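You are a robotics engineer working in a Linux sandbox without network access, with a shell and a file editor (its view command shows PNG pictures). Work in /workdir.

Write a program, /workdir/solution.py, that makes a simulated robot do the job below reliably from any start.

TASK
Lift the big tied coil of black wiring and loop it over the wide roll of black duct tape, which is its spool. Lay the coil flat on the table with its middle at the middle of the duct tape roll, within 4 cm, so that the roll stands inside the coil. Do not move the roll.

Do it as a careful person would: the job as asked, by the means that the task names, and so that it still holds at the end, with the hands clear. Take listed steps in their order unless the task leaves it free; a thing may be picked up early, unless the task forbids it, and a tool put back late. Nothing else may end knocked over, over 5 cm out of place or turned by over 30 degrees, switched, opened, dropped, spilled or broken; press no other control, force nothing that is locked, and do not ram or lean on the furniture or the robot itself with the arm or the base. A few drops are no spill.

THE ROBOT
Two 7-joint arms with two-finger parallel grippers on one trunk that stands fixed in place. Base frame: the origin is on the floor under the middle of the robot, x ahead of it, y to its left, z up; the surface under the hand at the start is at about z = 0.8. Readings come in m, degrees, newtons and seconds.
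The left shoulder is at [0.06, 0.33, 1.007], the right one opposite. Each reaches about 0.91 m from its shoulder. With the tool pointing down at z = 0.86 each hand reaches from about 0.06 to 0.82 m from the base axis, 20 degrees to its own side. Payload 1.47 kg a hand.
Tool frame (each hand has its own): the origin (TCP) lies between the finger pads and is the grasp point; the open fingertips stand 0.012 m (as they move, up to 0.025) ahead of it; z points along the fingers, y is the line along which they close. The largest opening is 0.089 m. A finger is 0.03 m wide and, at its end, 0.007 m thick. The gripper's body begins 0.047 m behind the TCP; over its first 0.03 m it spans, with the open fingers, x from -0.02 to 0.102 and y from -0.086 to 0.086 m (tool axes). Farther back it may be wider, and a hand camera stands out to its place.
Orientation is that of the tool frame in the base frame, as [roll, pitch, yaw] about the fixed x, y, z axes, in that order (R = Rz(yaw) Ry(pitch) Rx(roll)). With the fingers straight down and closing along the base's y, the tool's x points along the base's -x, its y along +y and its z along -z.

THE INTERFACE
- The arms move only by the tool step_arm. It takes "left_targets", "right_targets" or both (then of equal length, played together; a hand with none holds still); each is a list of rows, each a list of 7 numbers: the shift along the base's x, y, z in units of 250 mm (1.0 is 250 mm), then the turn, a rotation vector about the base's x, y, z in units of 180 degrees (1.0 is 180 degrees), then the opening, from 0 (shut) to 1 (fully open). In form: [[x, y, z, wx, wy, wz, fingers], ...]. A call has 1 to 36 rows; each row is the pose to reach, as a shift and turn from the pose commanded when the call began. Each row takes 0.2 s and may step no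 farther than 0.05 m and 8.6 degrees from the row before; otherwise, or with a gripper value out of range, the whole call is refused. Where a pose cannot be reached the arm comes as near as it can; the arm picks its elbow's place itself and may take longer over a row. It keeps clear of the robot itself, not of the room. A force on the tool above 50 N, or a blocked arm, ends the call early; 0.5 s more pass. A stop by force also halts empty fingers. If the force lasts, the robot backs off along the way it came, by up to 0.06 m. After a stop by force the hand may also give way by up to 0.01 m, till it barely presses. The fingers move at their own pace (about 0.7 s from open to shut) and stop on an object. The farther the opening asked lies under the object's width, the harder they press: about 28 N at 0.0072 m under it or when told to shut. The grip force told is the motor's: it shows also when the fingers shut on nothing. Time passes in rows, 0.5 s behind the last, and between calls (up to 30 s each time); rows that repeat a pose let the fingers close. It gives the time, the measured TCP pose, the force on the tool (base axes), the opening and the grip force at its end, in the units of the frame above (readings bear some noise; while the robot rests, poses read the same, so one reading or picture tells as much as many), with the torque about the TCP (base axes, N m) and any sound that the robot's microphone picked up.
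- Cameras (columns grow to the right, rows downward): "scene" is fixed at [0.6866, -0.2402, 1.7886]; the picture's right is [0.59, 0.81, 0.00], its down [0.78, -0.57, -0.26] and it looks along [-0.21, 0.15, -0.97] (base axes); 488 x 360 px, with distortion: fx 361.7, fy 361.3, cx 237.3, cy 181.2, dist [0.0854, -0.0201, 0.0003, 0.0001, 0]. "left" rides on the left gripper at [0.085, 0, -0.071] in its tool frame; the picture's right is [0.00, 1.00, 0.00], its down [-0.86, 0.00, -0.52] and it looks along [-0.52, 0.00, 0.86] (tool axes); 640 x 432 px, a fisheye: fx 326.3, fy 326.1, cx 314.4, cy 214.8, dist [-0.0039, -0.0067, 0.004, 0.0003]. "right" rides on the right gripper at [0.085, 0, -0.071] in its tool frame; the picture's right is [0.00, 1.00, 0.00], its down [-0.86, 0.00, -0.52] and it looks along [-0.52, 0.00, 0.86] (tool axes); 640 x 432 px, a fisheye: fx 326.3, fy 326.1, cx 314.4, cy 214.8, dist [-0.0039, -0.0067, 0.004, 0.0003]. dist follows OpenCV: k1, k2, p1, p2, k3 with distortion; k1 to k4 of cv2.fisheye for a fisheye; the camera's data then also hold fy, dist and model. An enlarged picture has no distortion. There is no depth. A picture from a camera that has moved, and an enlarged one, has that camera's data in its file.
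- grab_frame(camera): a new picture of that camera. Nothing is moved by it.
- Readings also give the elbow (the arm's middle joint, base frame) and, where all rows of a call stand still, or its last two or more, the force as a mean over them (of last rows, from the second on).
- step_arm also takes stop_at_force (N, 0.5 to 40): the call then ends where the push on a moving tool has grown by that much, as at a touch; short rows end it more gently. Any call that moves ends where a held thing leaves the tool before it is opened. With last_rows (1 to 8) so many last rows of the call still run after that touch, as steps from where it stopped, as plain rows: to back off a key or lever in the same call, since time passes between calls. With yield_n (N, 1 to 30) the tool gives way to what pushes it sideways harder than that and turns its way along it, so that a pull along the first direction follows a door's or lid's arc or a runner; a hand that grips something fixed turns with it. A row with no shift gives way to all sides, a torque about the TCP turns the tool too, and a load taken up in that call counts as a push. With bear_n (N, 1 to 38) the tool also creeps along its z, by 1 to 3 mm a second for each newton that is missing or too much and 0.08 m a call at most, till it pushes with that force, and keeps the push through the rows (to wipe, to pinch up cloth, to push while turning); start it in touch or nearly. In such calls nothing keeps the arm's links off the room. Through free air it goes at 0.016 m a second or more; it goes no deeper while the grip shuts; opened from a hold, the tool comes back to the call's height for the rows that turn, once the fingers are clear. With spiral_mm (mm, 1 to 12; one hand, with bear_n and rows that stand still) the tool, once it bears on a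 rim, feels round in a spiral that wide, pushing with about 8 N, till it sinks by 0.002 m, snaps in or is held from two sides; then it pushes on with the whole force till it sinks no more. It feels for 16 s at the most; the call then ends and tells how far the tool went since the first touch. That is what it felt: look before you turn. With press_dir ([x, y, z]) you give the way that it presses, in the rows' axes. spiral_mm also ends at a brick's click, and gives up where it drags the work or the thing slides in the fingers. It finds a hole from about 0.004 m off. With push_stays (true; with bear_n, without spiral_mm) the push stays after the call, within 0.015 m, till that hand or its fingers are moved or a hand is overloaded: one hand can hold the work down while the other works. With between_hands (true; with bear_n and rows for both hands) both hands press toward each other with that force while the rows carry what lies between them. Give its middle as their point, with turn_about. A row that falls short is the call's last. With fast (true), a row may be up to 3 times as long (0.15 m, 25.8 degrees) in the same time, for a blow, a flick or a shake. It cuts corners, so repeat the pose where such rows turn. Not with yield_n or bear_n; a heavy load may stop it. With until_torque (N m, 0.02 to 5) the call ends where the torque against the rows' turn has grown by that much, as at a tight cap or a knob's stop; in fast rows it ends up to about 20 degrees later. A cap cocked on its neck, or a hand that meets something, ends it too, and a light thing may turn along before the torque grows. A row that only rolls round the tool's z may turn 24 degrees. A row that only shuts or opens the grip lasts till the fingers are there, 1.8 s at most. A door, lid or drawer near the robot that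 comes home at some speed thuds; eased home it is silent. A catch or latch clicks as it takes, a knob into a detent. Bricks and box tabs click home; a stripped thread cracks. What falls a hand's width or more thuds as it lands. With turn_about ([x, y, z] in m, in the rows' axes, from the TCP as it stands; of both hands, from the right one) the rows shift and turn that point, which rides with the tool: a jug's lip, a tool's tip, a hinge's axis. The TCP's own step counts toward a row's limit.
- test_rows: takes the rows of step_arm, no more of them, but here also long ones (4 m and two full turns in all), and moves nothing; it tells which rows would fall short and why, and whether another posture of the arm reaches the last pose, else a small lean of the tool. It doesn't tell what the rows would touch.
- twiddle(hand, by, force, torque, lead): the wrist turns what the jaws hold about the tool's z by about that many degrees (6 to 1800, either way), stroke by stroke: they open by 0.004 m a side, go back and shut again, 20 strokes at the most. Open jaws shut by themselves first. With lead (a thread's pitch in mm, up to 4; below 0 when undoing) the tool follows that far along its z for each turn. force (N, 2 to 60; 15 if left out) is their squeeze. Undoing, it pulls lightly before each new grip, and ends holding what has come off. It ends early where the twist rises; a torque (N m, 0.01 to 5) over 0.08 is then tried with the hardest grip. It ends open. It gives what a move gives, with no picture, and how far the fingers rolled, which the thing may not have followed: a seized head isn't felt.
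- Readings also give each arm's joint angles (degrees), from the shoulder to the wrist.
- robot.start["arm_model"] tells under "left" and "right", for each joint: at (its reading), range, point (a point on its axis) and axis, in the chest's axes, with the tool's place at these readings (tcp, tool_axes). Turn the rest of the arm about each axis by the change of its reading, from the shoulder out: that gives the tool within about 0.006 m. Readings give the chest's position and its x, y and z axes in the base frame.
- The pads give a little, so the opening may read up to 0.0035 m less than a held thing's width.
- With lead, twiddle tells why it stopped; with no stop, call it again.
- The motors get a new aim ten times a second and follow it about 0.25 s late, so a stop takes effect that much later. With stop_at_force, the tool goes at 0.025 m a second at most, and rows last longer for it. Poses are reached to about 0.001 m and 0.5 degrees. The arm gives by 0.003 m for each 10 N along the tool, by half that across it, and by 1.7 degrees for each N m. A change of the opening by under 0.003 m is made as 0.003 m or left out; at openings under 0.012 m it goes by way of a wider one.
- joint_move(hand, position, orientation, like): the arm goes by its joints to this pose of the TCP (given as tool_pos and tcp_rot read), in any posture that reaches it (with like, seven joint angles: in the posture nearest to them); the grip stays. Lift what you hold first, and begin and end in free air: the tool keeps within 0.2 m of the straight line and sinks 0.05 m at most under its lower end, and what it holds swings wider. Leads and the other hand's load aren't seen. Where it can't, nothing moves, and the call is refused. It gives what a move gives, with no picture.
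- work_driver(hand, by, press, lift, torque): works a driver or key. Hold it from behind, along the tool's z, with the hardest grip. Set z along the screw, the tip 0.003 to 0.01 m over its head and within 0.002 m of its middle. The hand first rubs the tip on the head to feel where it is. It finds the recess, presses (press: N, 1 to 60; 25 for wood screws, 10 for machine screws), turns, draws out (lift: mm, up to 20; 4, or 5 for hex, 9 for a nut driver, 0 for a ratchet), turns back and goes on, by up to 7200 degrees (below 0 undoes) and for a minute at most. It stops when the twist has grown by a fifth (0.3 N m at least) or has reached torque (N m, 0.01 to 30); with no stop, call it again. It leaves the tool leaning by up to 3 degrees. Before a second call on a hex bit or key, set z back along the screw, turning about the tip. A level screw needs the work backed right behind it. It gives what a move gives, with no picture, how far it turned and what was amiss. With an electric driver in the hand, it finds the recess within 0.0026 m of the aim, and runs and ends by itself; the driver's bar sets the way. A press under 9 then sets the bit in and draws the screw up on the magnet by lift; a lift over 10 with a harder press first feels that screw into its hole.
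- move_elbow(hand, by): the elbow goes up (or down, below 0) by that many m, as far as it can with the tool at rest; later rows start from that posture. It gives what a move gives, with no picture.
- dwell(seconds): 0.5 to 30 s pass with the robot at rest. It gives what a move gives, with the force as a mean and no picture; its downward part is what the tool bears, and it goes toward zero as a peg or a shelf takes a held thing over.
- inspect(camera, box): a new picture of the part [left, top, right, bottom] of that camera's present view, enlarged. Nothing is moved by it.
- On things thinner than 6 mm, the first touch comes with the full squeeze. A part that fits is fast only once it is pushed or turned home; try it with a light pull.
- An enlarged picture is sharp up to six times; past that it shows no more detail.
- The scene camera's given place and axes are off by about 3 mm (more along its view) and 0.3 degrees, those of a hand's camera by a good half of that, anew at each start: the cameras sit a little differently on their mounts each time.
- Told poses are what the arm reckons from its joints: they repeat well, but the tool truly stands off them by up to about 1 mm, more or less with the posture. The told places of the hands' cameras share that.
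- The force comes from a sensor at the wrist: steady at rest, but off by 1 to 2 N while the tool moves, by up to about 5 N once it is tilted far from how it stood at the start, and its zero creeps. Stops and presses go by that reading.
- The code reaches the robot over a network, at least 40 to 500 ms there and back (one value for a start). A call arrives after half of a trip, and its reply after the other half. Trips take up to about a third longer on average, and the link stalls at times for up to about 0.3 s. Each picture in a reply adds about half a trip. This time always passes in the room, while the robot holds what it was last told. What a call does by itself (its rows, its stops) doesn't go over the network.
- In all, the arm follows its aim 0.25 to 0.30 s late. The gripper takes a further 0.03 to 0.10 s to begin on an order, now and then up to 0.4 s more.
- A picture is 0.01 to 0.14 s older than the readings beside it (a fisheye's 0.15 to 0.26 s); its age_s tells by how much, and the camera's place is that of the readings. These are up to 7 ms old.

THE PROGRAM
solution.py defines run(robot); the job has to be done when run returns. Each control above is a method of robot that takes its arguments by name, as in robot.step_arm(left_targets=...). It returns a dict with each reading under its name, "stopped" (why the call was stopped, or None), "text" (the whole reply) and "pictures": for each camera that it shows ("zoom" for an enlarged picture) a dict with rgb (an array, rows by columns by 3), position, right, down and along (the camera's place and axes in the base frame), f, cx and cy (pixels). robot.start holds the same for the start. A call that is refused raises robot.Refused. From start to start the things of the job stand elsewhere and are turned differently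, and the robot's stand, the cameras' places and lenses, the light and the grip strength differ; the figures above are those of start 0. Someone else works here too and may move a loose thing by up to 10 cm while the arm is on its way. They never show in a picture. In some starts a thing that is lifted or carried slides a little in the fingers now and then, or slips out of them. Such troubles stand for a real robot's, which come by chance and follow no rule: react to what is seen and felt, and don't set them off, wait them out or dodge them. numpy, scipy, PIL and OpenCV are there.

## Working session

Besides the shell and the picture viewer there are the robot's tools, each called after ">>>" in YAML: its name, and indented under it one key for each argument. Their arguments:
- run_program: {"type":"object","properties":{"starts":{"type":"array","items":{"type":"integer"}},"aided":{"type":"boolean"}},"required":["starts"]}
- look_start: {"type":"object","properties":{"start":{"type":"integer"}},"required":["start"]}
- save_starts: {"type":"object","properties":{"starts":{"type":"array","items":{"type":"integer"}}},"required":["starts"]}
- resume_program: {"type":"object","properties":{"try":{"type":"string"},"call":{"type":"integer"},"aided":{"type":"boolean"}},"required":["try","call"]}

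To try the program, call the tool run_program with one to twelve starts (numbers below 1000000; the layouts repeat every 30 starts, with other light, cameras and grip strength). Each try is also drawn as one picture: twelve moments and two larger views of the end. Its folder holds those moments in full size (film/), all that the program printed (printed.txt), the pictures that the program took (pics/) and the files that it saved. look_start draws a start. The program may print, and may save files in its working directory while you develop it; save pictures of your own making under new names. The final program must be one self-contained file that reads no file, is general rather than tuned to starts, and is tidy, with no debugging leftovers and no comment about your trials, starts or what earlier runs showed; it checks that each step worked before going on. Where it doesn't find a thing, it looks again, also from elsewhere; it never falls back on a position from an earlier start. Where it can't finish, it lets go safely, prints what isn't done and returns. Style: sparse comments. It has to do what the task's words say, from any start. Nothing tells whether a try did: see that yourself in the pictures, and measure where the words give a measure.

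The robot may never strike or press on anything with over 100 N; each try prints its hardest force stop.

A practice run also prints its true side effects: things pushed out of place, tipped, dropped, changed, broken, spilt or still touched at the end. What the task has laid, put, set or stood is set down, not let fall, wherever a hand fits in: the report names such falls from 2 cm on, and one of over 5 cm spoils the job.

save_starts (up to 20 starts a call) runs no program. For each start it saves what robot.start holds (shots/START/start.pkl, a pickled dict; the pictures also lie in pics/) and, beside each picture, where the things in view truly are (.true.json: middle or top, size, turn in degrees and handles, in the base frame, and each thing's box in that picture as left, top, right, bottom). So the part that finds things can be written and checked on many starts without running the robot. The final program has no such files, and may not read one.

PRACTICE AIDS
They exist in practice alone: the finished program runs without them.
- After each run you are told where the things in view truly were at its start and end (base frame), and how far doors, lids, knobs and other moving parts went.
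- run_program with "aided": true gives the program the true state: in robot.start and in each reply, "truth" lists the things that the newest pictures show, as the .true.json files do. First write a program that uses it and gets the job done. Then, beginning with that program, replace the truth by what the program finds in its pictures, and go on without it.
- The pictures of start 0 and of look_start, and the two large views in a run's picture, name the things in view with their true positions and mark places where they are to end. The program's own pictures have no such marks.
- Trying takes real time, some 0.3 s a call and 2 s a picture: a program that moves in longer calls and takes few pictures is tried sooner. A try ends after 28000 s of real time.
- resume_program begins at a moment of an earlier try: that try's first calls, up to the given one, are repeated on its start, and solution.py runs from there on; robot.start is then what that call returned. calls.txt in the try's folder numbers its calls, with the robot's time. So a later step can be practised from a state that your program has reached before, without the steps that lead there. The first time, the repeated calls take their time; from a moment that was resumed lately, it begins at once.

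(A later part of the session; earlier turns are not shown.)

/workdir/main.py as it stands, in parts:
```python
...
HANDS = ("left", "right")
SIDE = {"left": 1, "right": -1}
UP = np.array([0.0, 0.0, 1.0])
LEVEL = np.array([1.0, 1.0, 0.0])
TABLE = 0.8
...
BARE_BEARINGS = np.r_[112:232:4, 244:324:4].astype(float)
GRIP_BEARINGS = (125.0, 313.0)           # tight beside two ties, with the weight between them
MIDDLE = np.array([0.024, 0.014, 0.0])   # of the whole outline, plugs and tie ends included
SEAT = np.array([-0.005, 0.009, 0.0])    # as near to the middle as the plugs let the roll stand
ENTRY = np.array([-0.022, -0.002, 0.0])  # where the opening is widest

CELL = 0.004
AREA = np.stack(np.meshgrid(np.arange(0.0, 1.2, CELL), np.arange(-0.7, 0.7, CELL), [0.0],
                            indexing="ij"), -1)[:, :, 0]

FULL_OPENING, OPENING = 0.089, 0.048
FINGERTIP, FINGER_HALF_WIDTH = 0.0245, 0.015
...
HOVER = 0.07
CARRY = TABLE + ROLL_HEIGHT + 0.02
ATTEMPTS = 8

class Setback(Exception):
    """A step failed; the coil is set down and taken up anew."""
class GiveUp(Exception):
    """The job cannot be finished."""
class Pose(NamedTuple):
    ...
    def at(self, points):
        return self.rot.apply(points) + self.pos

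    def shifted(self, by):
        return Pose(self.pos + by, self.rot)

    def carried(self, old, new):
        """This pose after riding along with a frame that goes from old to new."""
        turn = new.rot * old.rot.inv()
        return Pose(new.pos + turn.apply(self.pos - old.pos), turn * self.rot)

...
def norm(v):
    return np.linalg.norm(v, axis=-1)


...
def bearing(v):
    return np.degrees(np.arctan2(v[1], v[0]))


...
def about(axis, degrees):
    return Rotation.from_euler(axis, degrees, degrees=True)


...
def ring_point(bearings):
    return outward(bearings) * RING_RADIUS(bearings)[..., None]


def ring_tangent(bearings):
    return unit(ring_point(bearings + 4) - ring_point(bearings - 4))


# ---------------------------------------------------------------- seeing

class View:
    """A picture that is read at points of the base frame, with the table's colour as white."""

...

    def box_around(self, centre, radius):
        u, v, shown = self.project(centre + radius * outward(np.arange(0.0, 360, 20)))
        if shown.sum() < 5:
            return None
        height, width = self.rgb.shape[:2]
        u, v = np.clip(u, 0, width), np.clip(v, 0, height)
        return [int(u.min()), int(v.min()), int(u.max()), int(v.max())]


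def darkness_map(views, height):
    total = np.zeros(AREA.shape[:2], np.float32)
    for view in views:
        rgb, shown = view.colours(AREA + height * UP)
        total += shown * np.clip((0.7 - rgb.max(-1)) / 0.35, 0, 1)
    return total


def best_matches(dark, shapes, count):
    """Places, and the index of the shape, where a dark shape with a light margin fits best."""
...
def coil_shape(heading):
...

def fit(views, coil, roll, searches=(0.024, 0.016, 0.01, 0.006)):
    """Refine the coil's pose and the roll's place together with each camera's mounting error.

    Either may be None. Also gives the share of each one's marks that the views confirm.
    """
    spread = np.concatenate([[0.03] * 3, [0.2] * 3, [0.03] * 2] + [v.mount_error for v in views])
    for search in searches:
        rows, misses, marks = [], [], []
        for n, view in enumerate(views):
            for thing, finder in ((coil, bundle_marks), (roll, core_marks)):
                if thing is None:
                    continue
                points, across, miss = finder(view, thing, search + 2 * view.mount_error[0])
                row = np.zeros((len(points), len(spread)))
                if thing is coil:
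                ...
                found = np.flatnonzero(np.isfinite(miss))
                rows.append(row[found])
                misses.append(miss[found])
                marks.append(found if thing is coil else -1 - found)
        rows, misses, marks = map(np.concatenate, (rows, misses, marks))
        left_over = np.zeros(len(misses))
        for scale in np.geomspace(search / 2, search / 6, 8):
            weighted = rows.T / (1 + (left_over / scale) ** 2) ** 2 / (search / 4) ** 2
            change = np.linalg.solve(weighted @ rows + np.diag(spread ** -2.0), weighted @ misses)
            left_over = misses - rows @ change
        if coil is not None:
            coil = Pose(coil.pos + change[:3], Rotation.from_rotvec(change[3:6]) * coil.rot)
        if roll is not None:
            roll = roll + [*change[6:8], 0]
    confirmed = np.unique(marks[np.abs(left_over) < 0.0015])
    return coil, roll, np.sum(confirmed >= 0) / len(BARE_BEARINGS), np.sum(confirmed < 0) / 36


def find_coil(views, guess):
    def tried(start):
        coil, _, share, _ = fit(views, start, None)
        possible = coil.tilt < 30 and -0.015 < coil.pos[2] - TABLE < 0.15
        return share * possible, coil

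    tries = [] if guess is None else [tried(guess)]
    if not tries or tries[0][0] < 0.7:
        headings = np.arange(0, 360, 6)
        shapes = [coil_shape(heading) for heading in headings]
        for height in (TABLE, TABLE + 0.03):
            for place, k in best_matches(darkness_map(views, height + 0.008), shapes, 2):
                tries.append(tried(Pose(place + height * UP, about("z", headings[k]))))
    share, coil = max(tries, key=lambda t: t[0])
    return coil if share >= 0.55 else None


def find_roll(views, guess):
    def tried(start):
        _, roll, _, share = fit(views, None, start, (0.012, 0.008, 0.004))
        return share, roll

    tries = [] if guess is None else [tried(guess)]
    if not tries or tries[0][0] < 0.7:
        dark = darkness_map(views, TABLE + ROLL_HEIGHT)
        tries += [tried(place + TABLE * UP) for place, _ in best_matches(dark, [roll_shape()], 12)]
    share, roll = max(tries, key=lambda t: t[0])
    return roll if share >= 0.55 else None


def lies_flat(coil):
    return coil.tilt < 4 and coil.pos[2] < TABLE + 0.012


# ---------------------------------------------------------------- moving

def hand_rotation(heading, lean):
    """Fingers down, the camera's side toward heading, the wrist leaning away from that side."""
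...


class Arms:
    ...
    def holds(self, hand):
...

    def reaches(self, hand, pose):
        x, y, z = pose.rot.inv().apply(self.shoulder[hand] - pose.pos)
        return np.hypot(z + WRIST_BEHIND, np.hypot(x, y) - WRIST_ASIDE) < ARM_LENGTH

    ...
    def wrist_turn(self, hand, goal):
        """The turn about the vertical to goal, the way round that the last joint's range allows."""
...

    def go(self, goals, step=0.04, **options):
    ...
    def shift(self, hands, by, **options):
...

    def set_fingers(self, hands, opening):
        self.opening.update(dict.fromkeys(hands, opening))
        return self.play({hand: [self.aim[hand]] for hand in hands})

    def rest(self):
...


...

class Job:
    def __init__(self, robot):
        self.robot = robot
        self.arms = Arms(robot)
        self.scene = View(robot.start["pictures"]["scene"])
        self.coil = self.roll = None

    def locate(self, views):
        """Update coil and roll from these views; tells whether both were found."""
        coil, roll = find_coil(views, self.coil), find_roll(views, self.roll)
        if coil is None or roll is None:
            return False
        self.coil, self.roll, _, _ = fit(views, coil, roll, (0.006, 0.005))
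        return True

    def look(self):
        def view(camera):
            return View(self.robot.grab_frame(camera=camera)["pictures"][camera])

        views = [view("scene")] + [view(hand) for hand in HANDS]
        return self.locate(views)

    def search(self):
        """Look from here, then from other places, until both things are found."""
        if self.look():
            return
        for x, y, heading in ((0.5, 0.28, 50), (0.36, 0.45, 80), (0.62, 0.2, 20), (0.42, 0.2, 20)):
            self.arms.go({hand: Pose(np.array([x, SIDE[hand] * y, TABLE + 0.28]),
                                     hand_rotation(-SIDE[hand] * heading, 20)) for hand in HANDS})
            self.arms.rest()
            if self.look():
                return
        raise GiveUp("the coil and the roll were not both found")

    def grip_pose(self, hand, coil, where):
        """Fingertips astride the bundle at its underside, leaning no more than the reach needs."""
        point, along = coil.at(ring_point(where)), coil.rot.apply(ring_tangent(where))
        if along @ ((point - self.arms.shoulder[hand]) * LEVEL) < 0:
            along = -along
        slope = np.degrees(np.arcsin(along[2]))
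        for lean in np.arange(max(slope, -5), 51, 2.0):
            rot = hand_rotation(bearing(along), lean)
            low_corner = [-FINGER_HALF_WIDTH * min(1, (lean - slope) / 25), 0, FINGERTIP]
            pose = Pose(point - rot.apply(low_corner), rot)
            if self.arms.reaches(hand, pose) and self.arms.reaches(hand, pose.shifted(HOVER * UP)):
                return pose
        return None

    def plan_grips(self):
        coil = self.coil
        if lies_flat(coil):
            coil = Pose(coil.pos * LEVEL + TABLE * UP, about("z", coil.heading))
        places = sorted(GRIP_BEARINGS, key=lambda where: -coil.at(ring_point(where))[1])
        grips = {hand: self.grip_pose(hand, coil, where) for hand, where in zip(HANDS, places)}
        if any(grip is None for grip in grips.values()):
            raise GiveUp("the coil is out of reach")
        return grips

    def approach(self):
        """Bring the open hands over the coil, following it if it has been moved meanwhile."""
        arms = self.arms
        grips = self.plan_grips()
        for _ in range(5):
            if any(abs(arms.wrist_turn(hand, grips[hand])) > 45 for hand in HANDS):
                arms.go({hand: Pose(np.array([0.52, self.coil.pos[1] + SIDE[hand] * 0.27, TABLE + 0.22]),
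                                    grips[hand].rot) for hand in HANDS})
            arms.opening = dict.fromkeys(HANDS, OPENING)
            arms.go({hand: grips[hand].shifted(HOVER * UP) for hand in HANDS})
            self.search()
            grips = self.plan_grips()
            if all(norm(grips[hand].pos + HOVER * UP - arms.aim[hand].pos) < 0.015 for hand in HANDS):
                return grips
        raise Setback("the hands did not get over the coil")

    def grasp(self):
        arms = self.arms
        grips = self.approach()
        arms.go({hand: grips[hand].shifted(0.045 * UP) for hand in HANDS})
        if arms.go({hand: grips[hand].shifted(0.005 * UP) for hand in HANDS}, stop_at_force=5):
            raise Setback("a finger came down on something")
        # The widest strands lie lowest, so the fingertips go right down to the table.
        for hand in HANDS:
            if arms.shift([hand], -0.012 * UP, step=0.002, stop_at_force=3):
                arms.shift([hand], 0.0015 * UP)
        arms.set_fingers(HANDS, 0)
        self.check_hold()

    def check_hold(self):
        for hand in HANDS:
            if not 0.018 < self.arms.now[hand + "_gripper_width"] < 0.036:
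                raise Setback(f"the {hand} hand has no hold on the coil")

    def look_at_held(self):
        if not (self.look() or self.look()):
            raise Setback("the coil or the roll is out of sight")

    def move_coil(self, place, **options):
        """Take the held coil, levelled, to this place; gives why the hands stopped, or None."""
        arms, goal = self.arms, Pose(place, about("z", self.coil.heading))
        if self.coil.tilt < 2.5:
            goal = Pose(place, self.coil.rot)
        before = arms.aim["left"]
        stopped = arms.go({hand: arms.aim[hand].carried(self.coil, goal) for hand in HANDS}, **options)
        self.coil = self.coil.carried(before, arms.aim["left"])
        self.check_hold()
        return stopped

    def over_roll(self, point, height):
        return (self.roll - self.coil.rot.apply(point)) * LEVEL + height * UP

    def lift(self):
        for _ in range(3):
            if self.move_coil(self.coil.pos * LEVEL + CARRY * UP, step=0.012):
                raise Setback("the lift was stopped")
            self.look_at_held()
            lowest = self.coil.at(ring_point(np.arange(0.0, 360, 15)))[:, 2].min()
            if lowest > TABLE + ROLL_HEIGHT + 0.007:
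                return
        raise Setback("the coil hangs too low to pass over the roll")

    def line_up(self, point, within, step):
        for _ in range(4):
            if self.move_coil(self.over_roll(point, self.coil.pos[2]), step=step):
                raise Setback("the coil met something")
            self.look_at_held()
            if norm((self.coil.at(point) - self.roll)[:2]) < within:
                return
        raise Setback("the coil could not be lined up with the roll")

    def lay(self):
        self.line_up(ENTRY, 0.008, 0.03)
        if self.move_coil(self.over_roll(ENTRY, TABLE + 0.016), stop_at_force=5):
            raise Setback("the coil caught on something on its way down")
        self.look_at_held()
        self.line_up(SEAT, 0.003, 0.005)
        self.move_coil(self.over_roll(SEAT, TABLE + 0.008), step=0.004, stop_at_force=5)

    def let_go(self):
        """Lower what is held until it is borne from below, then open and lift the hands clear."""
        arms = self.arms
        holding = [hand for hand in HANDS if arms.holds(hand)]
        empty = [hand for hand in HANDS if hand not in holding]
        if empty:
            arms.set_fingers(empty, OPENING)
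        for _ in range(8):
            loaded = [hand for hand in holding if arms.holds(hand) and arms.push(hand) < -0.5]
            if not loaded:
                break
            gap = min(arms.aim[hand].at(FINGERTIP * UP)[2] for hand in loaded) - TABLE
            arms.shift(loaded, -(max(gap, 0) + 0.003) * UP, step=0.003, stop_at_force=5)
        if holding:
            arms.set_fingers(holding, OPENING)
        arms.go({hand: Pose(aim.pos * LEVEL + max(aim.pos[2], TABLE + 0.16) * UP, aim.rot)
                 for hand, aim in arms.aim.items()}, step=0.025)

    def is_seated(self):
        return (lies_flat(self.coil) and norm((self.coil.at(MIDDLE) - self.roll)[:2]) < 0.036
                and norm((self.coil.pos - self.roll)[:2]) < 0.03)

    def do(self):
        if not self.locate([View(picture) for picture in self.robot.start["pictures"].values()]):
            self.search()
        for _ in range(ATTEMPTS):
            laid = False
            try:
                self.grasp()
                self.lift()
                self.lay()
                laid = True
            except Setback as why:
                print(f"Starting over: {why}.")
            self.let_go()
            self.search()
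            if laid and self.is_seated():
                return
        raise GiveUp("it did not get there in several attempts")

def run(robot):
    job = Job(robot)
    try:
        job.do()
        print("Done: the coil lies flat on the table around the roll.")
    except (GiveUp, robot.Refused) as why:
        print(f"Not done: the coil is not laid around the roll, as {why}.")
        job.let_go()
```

View /workdir/pics/a.png

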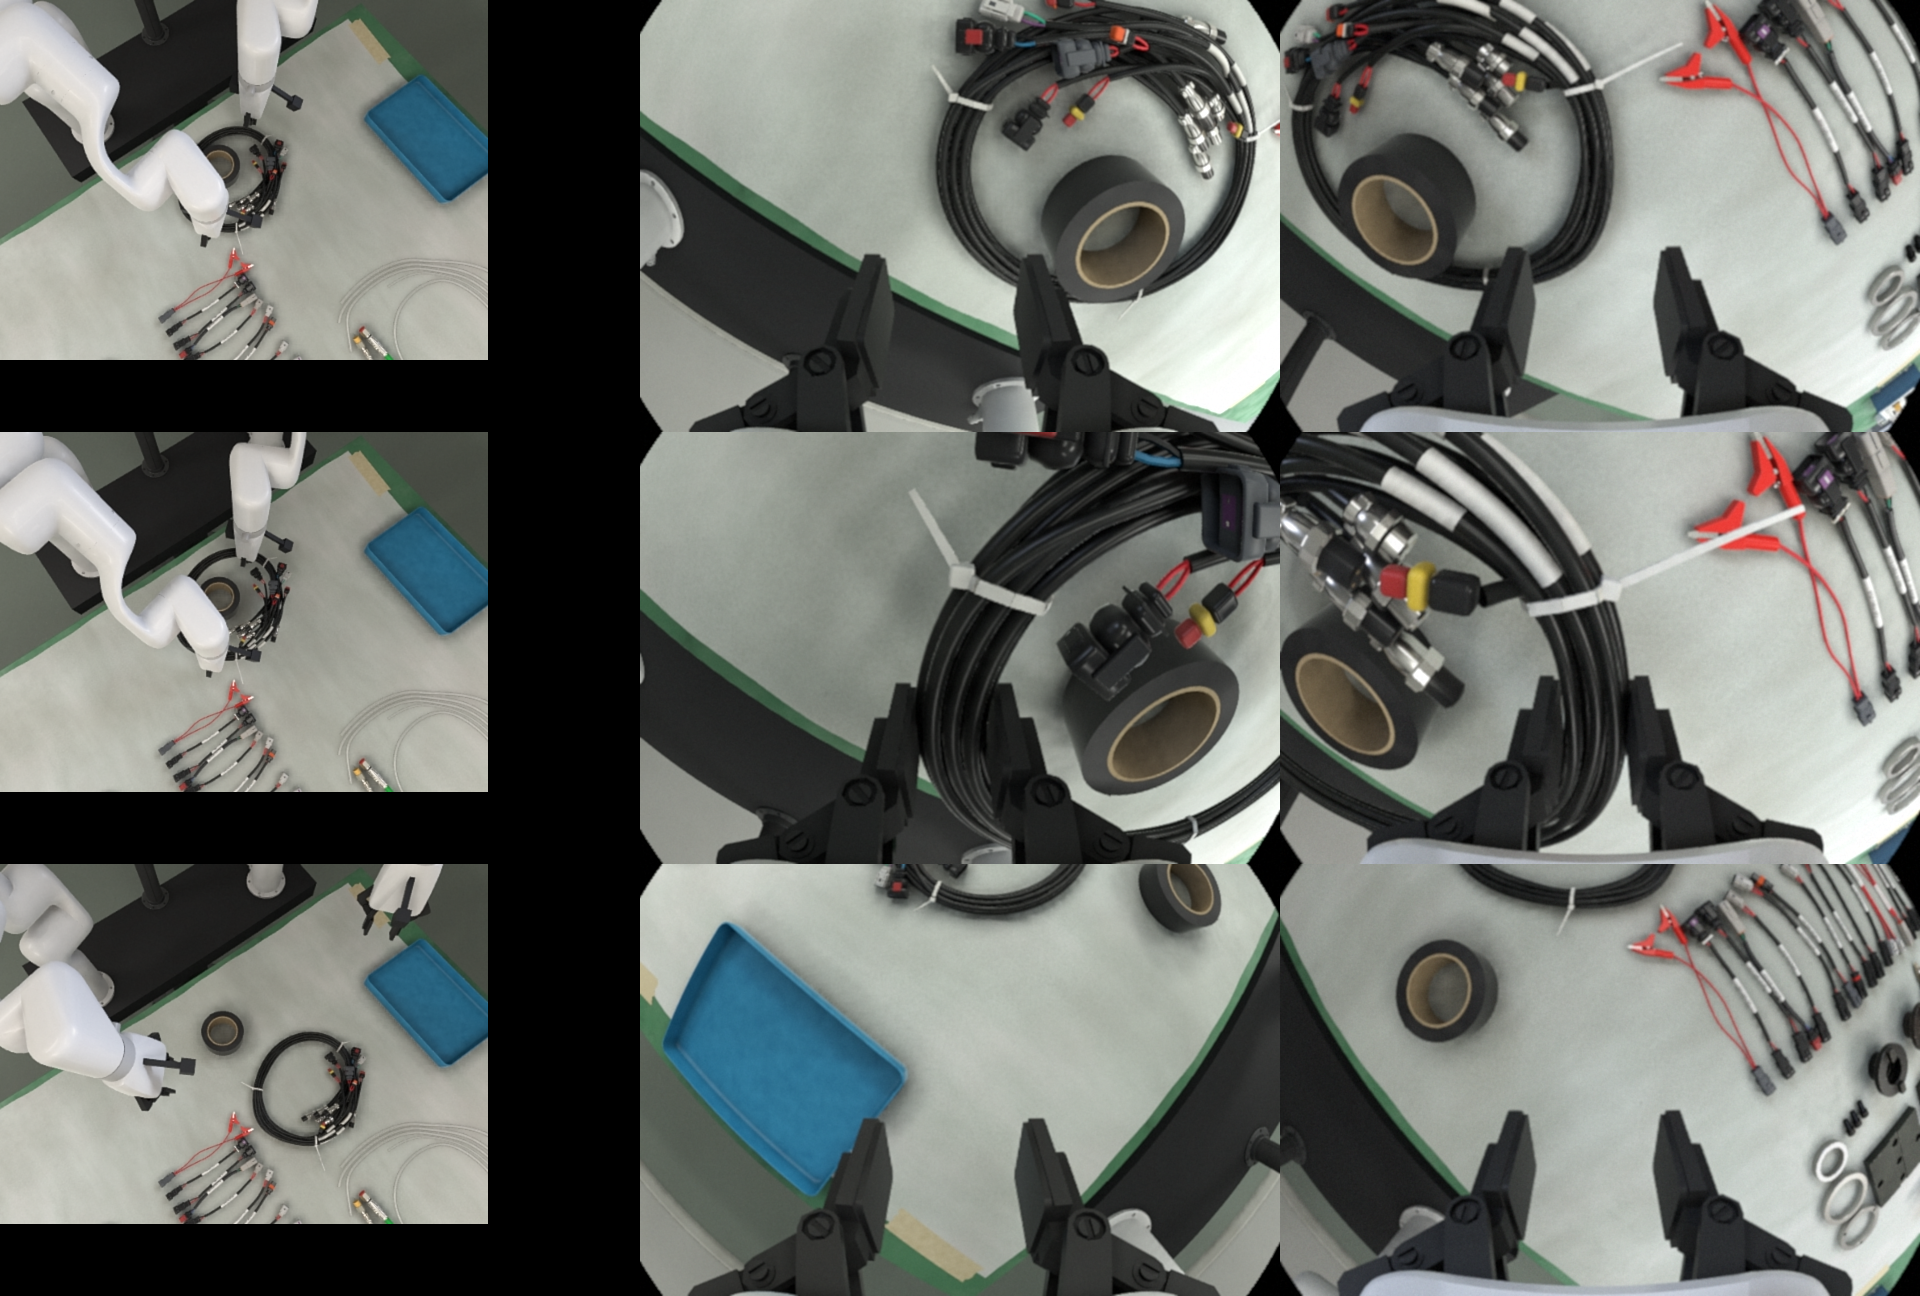

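```bash
cd /workdir && cp main.py main_v1.py && python3 - <<'EOF'
import re
s=open('main.py').read()
s=s.replace('GRIP_BEARINGS = (125.0, 313.0) ','GRIP_BEARINGS = (123.0, 316.0) ')
s=s.replace('''CELL = 0.004
''','''# How far a fit may be expected to shift (m) and turn (rad) the coil.
FREE = (0.03, 0.03, 0.03, 0.2, 0.2, 0.2)
FLAT = (0.03, 0.03, 1e-5, 1e-5, 1e-5, 0.2)
HELD = (0.002, 0.002, 0.002, 0.015, 0.015, 0.015)

CELL = 0.004
''')
s=s.replace('FULL_OPENING, OPENING = 0.089, 0.048','FULL_OPENING, OPENING, RELEASE = 0.089, 0.048, 0.038')
s=s.replace('ATTEMPTS = 8','ATTEMPTS = 16')
a=s.index('    def box_around'); b=s.index('def darkness_map')
s=s[:a].rstrip()+'\n\n\n'+s[b:]
s=s.replace('def fit(views, coil, roll, searches=(0.024, 0.016, 0.01, 0.006)):','def fit(views, coil, roll, searches=(0.024, 0.016, 0.01, 0.006), freedom=FREE):')
s=s.replace('''    spread = np.concatenate([[0.03] * 3, [0.2] * 3, [0.03] * 2] + [v.mount_error for v in views])
''','''    spread = np.concatenate([freedom, [0.03] * 2] + [view.mount_error for view in views])
    so_far = np.zeros(len(spread))
''')
s=s.replace('''            change = np.linalg.solve(weighted @ rows + np.diag(spread ** -2.0), weighted @ misses)
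            left_over = misses - rows @ change
''','''            change = np.linalg.solve(weighted @ rows + np.diag(spread ** -2.0),
                                     weighted @ misses - so_far / spread ** 2)
            left_over = misses - rows @ change
        so_far[:8] += change[:8]
''')
a=s.index('def find_coil'); b=s.index('def find_roll')
s=s[:a]+'''def find_coil(views, guess):
    """The coil at rest: flat on the table, or propped up on something."""
    def tried(start):
        free, _, free_share, _ = fit(views, start, None)
        flat, _, flat_share, _ = fit(views, laid_flat(start), None, freedom=FLAT)
        propped = 5.5 < free.tilt < 35 and abs(lowest_point(free) - TABLE) < 0.015
        return (free_share, free) if propped and free_share > flat_share + 0.05 else (flat_share, flat)

    tries = [] if guess is None else [tried(guess)]
    if not tries or tries[0][0] < 0.7:
        headings = np.arange(0, 360, 6)
        shapes = [coil_shape(heading) for heading in headings]
        for height in (TABLE, TABLE + 0.03):
            for place, k in best_matches(darkness_map(views, height + 0.008), shapes, 2):
                tries.append(tried(Pose(place + height * UP, about("z", headings[k]))))
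    share, coil = max(tries, key=lambda t: t[0])
    return coil if share >= 0.45 else None


'''+s[b:]
s=s.replace('''def lies_flat(coil):
    return coil.tilt < 4 and coil.pos[2] < TABLE + 0.012


''','')
s=s.replace('''

# ---------------------------------------------------------------- seeing
''','''

def laid_flat(coil):
    return Pose(coil.pos * LEVEL + TABLE * UP, about("z", coil.heading))


def lies_flat(coil):
    return coil.tilt < 1


def lowest_point(coil):
    return coil.at(ring_point(np.arange(0.0, 360, 15)))[:, 2].min()


# ---------------------------------------------------------------- seeing
''')
s=s.replace('''    def reaches(self''','''    def tip_height(self, hand):
        return self.aim[hand].at([[x * FINGER_HALF_WIDTH, 0, FINGERTIP] for x in (-1, 1)])[:, 2].min()

    def reaches(self''')
a=s.index('class Job:')
s=s[:a]+'''class Job:
    def __init__(self, robot):
        self.robot = robot
        self.arms = Arms(robot)
        self.coil = self.roll = None
        self.roll_in_sight = False
        self.unloaded = 0.0

    def pictures(self):
        return [View(self.robot.grab_frame(camera=camera)["pictures"][camera])
                for camera in ("scene", *HANDS)]

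    def locate(self, views, held=False):
        """Update the coil, and the roll if it shows; tells whether the coil was found."""
        coil = self.coil if held else find_coil(views, self.coil)
        roll = find_roll(views, self.roll)
        self.roll_in_sight = roll is not None
        if coil is None:
            return False
        freedom = HELD if held else FLAT if lies_flat(coil) else FREE
        self.coil, roll, _, _ = fit(views, coil, roll, (0.006, 0.005), freedom)
        if self.roll_in_sight:
            self.roll = roll
        return True

    def search(self, roll_too=True):
        """Look from here, then from other places, until the things are found."""
        for lookout in (None, (0.55, 0.24, 70), (0.4, 0.26, 50), (0.36, 0.48, 50), (0.66, 0.24, 50)):
            if lookout:
                x, y, heading = lookout
                self.arms.rise()
                self.arms.go({hand: Pose(np.array([x, SIDE[hand] * y, TABLE + 0.26]),
                                         hand_rotation(-SIDE[hand] * heading, 30)) for hand in HANDS})
                self.arms.rest()
            if self.locate(self.pictures()) and (self.roll_in_sight or not roll_too):
                return
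        raise GiveUp("the coil and the roll were not both found")

    def grip_pose(self, hand, where):
        """Fingertips astride the bundle at its underside, leaning no more than the reach needs."""
        point, along = self.coil.at(ring_point(where)), self.coil.rot.apply(ring_tangent(where))
        if along @ ((point - self.arms.shoulder[hand]) * LEVEL) < 0:
            along = -along
        slope = np.degrees(np.arcsin(along[2]))
        for lean in np.arange(max(slope, -5), 47, 2.0):
            rot = hand_rotation(bearing(along), lean)
            low_corner = [-FINGER_HALF_WIDTH * min(1, (lean - slope) / 25), 0, FINGERTIP]
            pose = Pose(np.maximum(point, [-9, -9, TABLE]) - rot.apply(low_corner), rot)
            if self.arms.reaches(hand, pose) and self.arms.reaches(hand, pose.shifted(HOVER * UP)):
                return pose
        return None

    def plan_grips(self, places):
        grips = {hand: self.grip_pose(hand, where) for hand, where in places.items()}
        if any(grip is None for grip in grips.values()):
            raise GiveUp("the coil is out of reach")
        return grips

    def approach(self, places):
        """Bring the open hands over the coil, following it if it has been moved meanwhile."""
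        arms = self.arms
        grips = self.plan_grips(places)
        for _ in range(5):
            if any(abs(arms.wrist_turn(hand, grip)) > 45 for hand, grip in grips.items()):
                arms.go({hand: Pose(np.array([0.52, self.coil.pos[1] + SIDE[hand] * 0.27, TABLE + 0.22]),
                                    grip.rot) for hand, grip in grips.items()})
            arms.opening.update(dict.fromkeys(grips, OPENING))
            arms.go({hand: grip.shifted(HOVER * UP) for hand, grip in grips.items()})
            self.search(roll_too=False)
            grips = self.plan_grips(places)
            if all(norm(grip.pos + HOVER * UP - arms.aim[hand].pos) < 0.015 for hand, grip in grips.items()):
                return grips
        raise Setback("the hands did not get over the coil")

    def grasp(self, places):
        arms = self.arms
        grips = self.approach(places)
        arms.go({hand: grip.shifted(0.055 * UP) for hand, grip in grips.items()})
        self.unloaded = sum(map(arms.push, HANDS))
        if arms.go({hand: grip.shifted(0.005 * UP) for hand, grip in grips.items()}, stop_at_force=5):
            raise Setback("a finger came down on something")
        # The widest strands lie lowest, so the fingertips go right down to the table.
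        for hand in grips:
            if arms.shift([hand], -0.012 * UP, step=0.002, stop_at_force=3):
                arms.shift([hand], 0.0015 * UP)
        arms.set_fingers(grips, 0)
        self.check_hold(grips)

    def check_hold(self, hands=HANDS):
        for hand in hands:
            if not 0.018 < self.arms.now[hand + "_gripper_width"] < 0.04:
                raise Setback(f"the {hand} hand has no hold on the coil")

    def move_coil(self, goal, **options):
        """Take the held coil to this pose; gives why the hands stopped, or None."""
        arms, before = self.arms, self.arms.aim["left"]
        stopped = arms.go({hand: arms.aim[hand].carried(self.coil, goal) for hand in HANDS}, **options)
        self.coil = self.coil.carried(before, arms.aim["left"])
        self.check_hold()
        return stopped

    def over_roll(self, point, height):
        return self.coil.shifted((self.roll - self.coil.at(point)) * LEVEL + (height - self.coil.pos[2]) * UP)

    def look_at_held(self):
        coil = self.coil
        self.locate(self.pictures(), held=True)
        self.coil = coil

    def lift(self):
        if self.move_coil(laid_flat(self.coil).shifted((CARRY - TABLE) * UP), step=0.012):
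            raise Setback("the lift was stopped")
        if self.unloaded - sum(map(self.arms.push, HANDS)) < 4:
            raise Setback("the coil does not hang free")
        self.look_at_held()

    def line_up(self, point, within, step):
        for _ in range(4):
            if self.move_coil(self.over_roll(point, self.coil.pos[2]), step=step):
                raise Setback("the coil met something")
            self.look_at_held()
            if self.roll_in_sight and norm((self.coil.at(point) - self.roll)[:2]) < within:
                return
        raise Setback("the coil could not be lined up with the roll")

    def lay(self):
        self.line_up(ENTRY, 0.008, 0.011)
        if self.move_coil(self.over_roll(SEAT, TABLE + 0.008), stop_at_force=5):
            raise Setback("the coil caught on something on its way down")

    def let_go(self):
        """Lower what is held until it is borne from below, then open and lift the hands clear."""
        arms = self.arms
        holding = [hand for hand in HANDS if arms.holds(hand)]
        while holding:
            gap = min(map(arms.tip_height, holding)) - TABLE - 0.0005
            arms.shift(holding, -gap * UP, step=0.004, stop_at_force=8)
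            if all(map(arms.holds, holding)):
                arms.set_fingers(holding, RELEASE)
            holding = [hand for hand in holding if arms.holds(hand)]
        arms.rise()

    def is_seated(self):
        return (lies_flat(self.coil) and norm((self.coil.at(MIDDLE) - self.roll)[:2]) < 0.036
                and norm((self.coil.pos - self.roll)[:2]) < 0.03)

    def do(self):
        views = [View(picture) for picture in self.robot.start["pictures"].values()]
        if not (self.locate(views) and self.roll_in_sight):
            self.search()
        for _ in range(ATTEMPTS):
            laid = False
            try:
                self.grasp(dict(zip(HANDS, sorted(GRIP_BEARINGS, key=lambda b: -self.coil.at(ring_point(b))[1]))))
                self.lift()
                self.lay()
                laid = True
            except Setback as why:
                print(f"Starting over: {why}.")
            self.let_go()
            self.coil = laid_flat(self.coil)
            self.search()
            if laid and self.is_seated():
                return
        raise GiveUp("it did not get there in several attempts")


'''+s[s.index('def run(robot)'):]
s=s.replace('''    def set_fingers(self''','''    def rise(self):
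        low = {hand: aim for hand, aim in self.aim.items() if aim.pos[2] < CLEAR - 0.005}
        if low:
            self.go({hand: aim.shifted((CLEAR - aim.pos[2]) * UP) for hand, aim in low.items()}, step=0.02)

    def set_fingers(self''')
s=s.replace('ATTEMPTS = 16','CLEAR = TABLE + 0.17\nATTEMPTS = 16')
open('main.py','w').write(s)
EOF
cat > dbg.py <<'EOF'


# ---- debug wrapper
import pickle
np.set_printoptions(suppress=True, precision=1)
_run, _locate = run, Job.locate
_T = {}
_N = [0, 0]
_LOOKS = []
class _Spy:
    def __init__(s, r):
        s.r = r; s.start = r.start; s.Refused = r.Refused
        for t in r.start.get('truth', []): _T[t['name']] = t
    def __getattr__(s, name):
        def f(**kw):
            o = getattr(s.r, name)(**kw); _N[0] += 1
            for t in o.get('truth', []): _T[t['name']] = t
            if name == 'step_arm':
                t, q = _T.get('wiring loom'), _T.get('duct tape')
                tr = f"T{t['centre']} y{t['yaw']+90:.0f} t{t['tilt']} R{q['centre'][:2]} y{q['yaw']:.0f}" if t and q else ''
                _log(f"#{_N[0]} t{o['clock']} " + ' | '.join(f"{np.array(o[h+'_tool_pos'])*1e3} F{o[h+'_wrist_force']} w{o[h+'_gripper_width']*1e3:.1f}" for h in HANDS).replace(', ', ' '), tr.replace(', ', ' '), (o['stopped'] or '')[8:55], 'SHORT' if 'out of reach' in o['text'] else '', [l for l in o['text'].split('\n') if 'sound' in l or 'heard' in l or 'thud' in l] or '')
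            return o
        return f
def _log(*a):
    print(*a, file=open('log.txt', 'a'))
def _loc(self, views, held=False):
    prior, roll0 = self.coil, self.roll
    ok = _locate(self, views, held)
    _LOOKS.append(dict(n=_N[0], held=held, prior=prior and (prior.pos, prior.rot.as_rotvec()), roll=roll0, truth={k: _T.get(k) for k in ('wiring loom', 'duct tape')}))
    pickle.dump(_LOOKS, open('looks.pkl', 'wb'))
    if ok and self.roll is not None:
        c, r = self.coil, self.roll
        _, _, a, b = fit(views, c, r, (0.005,), HELD)
        m = c.at(MIDDLE + [0, 0, 0.018])
        s = f"  SEE{' held' if held else ''} coil {m*1e3} hd {c.heading:.1f} tilt {c.tilt:.1f} roll {r[:2]*1e3}{'' if self.roll_in_sight else ' HIDDEN'} share {a:.2f} {b:.2f}"
        if 'wiring loom' in _T:
            t, q = _T['wiring loom'], _T['duct tape']
            s += f" ERR coil {(m-t['centre'])*1e3} roll {(r-q['centre'])[:2]*1e3} yaw {t['yaw']+90} tilt {t['tilt']}"
            if held: s += f" KIN {(prior.at(MIDDLE + [0, 0, 0.018])-t['centre'])*1e3}"
        _log(s)
    else: _log('  SEE failed', ok, self.roll_in_sight, [_T.get(k, {}).get('centre') for k in ('wiring loom', 'duct tape')])
    return ok
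Job.locate = _loc
def run(robot):
    _run(_Spy(robot))
EOF
cat main.py dbg.py > solution.py; python3 -c "import solution"
```

```text
(no output)
```

>>> run_program:
  starts: [0,1,3,5]
  aided: true

```text
start 0: the program ran to its end; ended at 72 s after 47 calls; force stops 0; side effects: none; picture: runs/011_start0/film.png
truly, at the start (base frame, m): wiring loom middle [0.7, 0.005, 0.818], turned -90.0 degrees; table edge strip top [0.37, -0.35, 0.8], turned -90.0 degrees; duct tape middle [0.426, -0.102, 0.824], turned -90.0 degrees; clip jaw lever middle [0.635, -0.21, 0.804], turned to -0.0 degrees (shut 0.0, open 26.0); crocodile clip middle [0.635, -0.223, 0.804], turned -90.0 degrees; clip jaw lever middle [0.67, -0.204, 0.804], turned to -0.0 degrees (shut 0.0, open 26.0); crocodile clip middle [0.676, -0.213, 0.804], turned -90.0 degrees; two-clip lead middle [0.654, -0.323, 0.802]; A15 big round plug middle [0.694, -0.236, 0.809], turned 5.0 degrees; two-clip lead middle [0.661, -0.325, 0.803]; A14 big round plug middle [0.72, -0.239, 0.809], turned -1.0 degrees; A15 unit injector lead middle [0.695, -0.329, 0.804]; sensor lead housing middle [0.743, -0.254, 0.807], turned -4.0 degrees; two-clip lead housing middle [0.651, -0.434, 0.808], turned -179.0 degrees; A14 unit pump lead middle [0.727, -0.328, 0.804]; A12 grey plug middle [0.768, -0.243, 0.807], turned 20.0 degrees
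truly, at the end (base frame, m): wiring loom middle [0.456, -0.098, 0.818], turned -91.0 degrees; table edge strip top [0.37, -0.35, 0.8], turned -90.0 degrees; clip jaw lever middle [0.635, -0.21, 0.804], turned to -0.0 degrees (shut 0.0, open 26.0); crocodile clip middle [0.635, -0.223, 0.804], turned -90.0 degrees; duct tape middle [0.426, -0.102, 0.824], turned -90.0 degrees; clip jaw lever middle [0.67, -0.204, 0.804], turned to -0.0 degrees (shut 0.0, open 26.0); crocodile clip middle [0.676, -0.213, 0.804], turned -90.0 degrees; A15 big round plug middle [0.694, -0.236, 0.809], turned 5.0 degrees; two-clip lead middle [0.654, -0.323, 0.802]; two-clip lead middle [0.661, -0.325, 0.803]; A14 big round plug middle [0.72, -0.239, 0.809], turned -1.0 degrees; A15 unit injector lead middle [0.695, -0.329, 0.804]; sensor lead housing middle [0.743, -0.254, 0.807], turned -4.0 degrees; A14 unit pump lead middle [0.727, -0.328, 0.804]; A12 grey plug middle [0.768, -0.243, 0.807], turned 20.0 degrees; sensor lead middle [0.738, -0.349, 0.804]
truly, parts that move: clip jaw lever turns from 0 (shut) to 26 (open) degrees: -0 at the start, -0 to -0 on the way, -0 at the end; clip jaw lever turns from 0 (shut) to 26 (open) degrees: -0 at the start, -0 to -0 on the way, -0 at the end
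Starting over: the right hand has no hold on the coil.
Done: the coil lies flat on the table around the roll.

start 1: the program ran to its end; ended at 36 s after 28 calls; force stops 0; side effects: none; picture: runs/011_start1/film.png
truly, at the start (base frame, m): wiring loom middle [0.7, -0.045, 0.818], turned -90.0 degrees; table edge strip top [0.37, -0.4, 0.8], turned -90.0 degrees; duct tape middle [0.45, -0.017, 0.824], turned -90.0 degrees; clip jaw lever middle [0.635, -0.26, 0.804], turned to -0.0 degrees (shut 0.0, open 26.0); crocodile clip middle [0.635, -0.273, 0.804], turned -90.0 degrees; clip jaw lever middle [0.669, -0.254, 0.804], turned to -0.0 degrees (shut 0.0, open 26.0); crocodile clip middle [0.676, -0.263, 0.804], turned -90.0 degrees; two-clip lead middle [0.654, -0.373, 0.802]; A15 big round plug middle [0.694, -0.286, 0.809], turned 5.0 degrees; two-clip lead middle [0.661, -0.375, 0.803]; A14 big round plug middle [0.72, -0.289, 0.809], turned -1.0 degrees; A15 unit injector lead middle [0.695, -0.379, 0.804]
truly, at the end (base frame, m): wiring loom middle [0.478, -0.013, 0.818], turned -90.0 degrees; table edge strip top [0.37, -0.4, 0.8], turned -90.0 degrees; duct tape middle [0.45, -0.017, 0.824], turned -90.0 degrees; clip jaw lever middle [0.635, -0.26, 0.804], turned to -0.0 degrees (shut 0.0, open 26.0); clip jaw lever middle [0.669, -0.254, 0.804], turned to -0.0 degrees (shut 0.0, open 26.0); crocodile clip middle [0.635, -0.273, 0.804], turned -90.0 degrees; crocodile clip middle [0.676, -0.263, 0.804], turned -90.0 degrees; A15 big round plug middle [0.694, -0.286, 0.809], turned 5.0 degrees; A14 big round plug middle [0.72, -0.289, 0.809], turned -1.0 degrees; sensor lead housing middle [0.743, -0.304, 0.807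], turned -4.0 degrees; A12 grey plug middle [0.768, -0.293, 0.807], turned 20.0 degrees; two-clip lead middle [0.654, -0.373, 0.802]; A11 pale grey plug middle [0.797, -0.279, 0.807], turned 29.0 degrees; two-clip lead middle [0.661, -0.375, 0.803]; A15 unit injector lead middle [0.695, -0.379, 0.804]; A10 orange-sealed plug middle [0.82, -0.285, 0.806], turned 21.0 degrees
truly, parts that move: clip jaw lever turns from 0 (shut) to 26 (open) degrees: -0 at the start, -0 to -0 on the way, -0 at the end; clip jaw lever turns from 0 (shut) to 26 (open) degrees: -0 at the start, -0 to -0 on the way, -0 at the end
Done: the coil lies flat on the table around the roll.

start 3: the program ran to its end; ended at 64 s after 47 calls; force stops 0; side effects: none; picture: runs/011_start3/film.png
truly, at the start (base frame, m): wiring loom middle [0.75, 0.005, 0.818], turned -90.0 degrees; table edge strip top [0.42, -0.35, 0.8], turned -90.0 degrees; duct tape middle [0.469, -0.103, 0.824], turned -90.0 degrees
truly, at the end (base frame, m): wiring loom middle [0.499, -0.099, 0.818], turned -92.0 degrees; table edge strip top [0.42, -0.35, 0.8], turned -90.0 degrees; clip jaw lever middle [0.685, -0.21, 0.804], turned to -0.0 degrees (shut 0.0, open 26.0); crocodile clip middle [0.685, -0.223, 0.804], turned -90.0 degrees; duct tape middle [0.469, -0.103, 0.824], turned -90.0 degrees; clip jaw lever middle [0.72, -0.204, 0.804], turned to -0.0 degrees (shut 0.0, open 26.0); crocodile clip middle [0.726, -0.213, 0.804], turned -90.0 degrees; A15 big round plug middle [0.744, -0.236, 0.809], turned 5.0 degrees; two-clip lead middle [0.704, -0.323, 0.802]; two-clip lead middle [0.711, -0.325, 0.803]; A14 big round plug middle [0.77, -0.239, 0.809], turned -1.0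 degrees; A15 unit injector lead middle [0.745, -0.329, 0.804]; sensor lead housing middle [0.793, -0.254, 0.807], turned -4.0 degrees; A14 unit pump lead middle [0.777, -0.328, 0.804]; A12 grey plug middle [0.818, -0.243, 0.807], turned 20.0 degrees; two-clip lead housing middle [0.701, -0.434, 0.808], turned -179.0 degrees
truly, parts that move: clip jaw lever turns from 0 (shut) to 26 (open) degrees: -0 at the start, -0 to -0 on the way, -0 at the end; clip jaw lever turns from 0 (shut) to 26 (open) degrees: -0 at the start, -0 to -0 on the way, -0 at the end
Starting over: the left hand has no hold on the coil.
Done: the coil lies flat on the table around the roll.

start 5: the program ran to its end; ended at 48 s after 28 calls; force stops 0; side effects: none; picture: runs/011_start5/film.png
truly, at the start (base frame, m): wiring loom middle [0.65, -0.045, 0.818], turned -90.0 degrees; table edge strip top [0.32, -0.4, 0.8], turned -90.0 degrees; duct tape middle [0.384, -0.005, 0.824], turned -90.0 degrees; clip jaw lever middle [0.585, -0.26, 0.804], turned to -0.0 degrees (shut 0.0, open 26.0); crocodile clip middle [0.585, -0.273, 0.804], turned -90.0 degrees; clip jaw lever middle [0.619, -0.254, 0.804], turned to -0.0 degrees (shut 0.0, open 26.0); crocodile clip middle [0.626, -0.263, 0.804], turned -90.0 degrees; A15 big round plug middle [0.644, -0.286, 0.809], turned 5.0 degrees; A14 big round plug middle [0.67, -0.289, 0.809], turned -1.0 degrees; two-clip lead middle [0.604, -0.373, 0.802]; two-clip lead middle [0.611, -0.375, 0.803]
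truly, at the end (base frame, m): wiring loom middle [0.415, 0.0, 0.818], turned -89.0 degrees; table edge strip top [0.32, -0.4, 0.8], turned -90.0 degrees; duct tape middle [0.384, -0.005, 0.824], turned -90.0 degrees; clip jaw lever middle [0.585, -0.26, 0.804], turned to -0.0 degrees (shut 0.0, open 26.0); crocodile clip middle [0.585, -0.273, 0.804], turned -90.0 degrees; clip jaw lever middle [0.619, -0.254, 0.804], turned to -0.0 degrees (shut 0.0, open 26.0); crocodile clip middle [0.626, -0.263, 0.804], turned -90.0 degrees; A15 big round plug middle [0.644, -0.286, 0.809], turned 5.0 degrees; A14 big round plug middle [0.67, -0.289, 0.809], turned -1.0 degrees; sensor lead housing middle [0.693, -0.304, 0.807], turned -4.0 degrees; A12 grey plug middle [0.718, -0.293, 0.807], turned 20.0 degrees; two-clip lead middle [0.604, -0.373, 0.802]; two-clip lead middle [0.611, -0.375, 0.803]; A11 pale grey plug middle [0.747, -0.279, 0.807], turned 29.0 degrees; A15 unit injector lead middle [0.645, -0.379, 0.804]; A14 unit pump lead middle [0.677, -0.378, 0.804]
truly, parts that move: clip jaw lever turns from 0 (shut) to 26 (open) degrees: -0 at the start, -0 to -0 on the way, -0 at the end; clip jaw lever turns from 0 (shut) to 26 (open) degrees: -0 at the start, -0 to -0 on the way, -0 at the end
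Done: the coil lies flat on the table around the roll.
```

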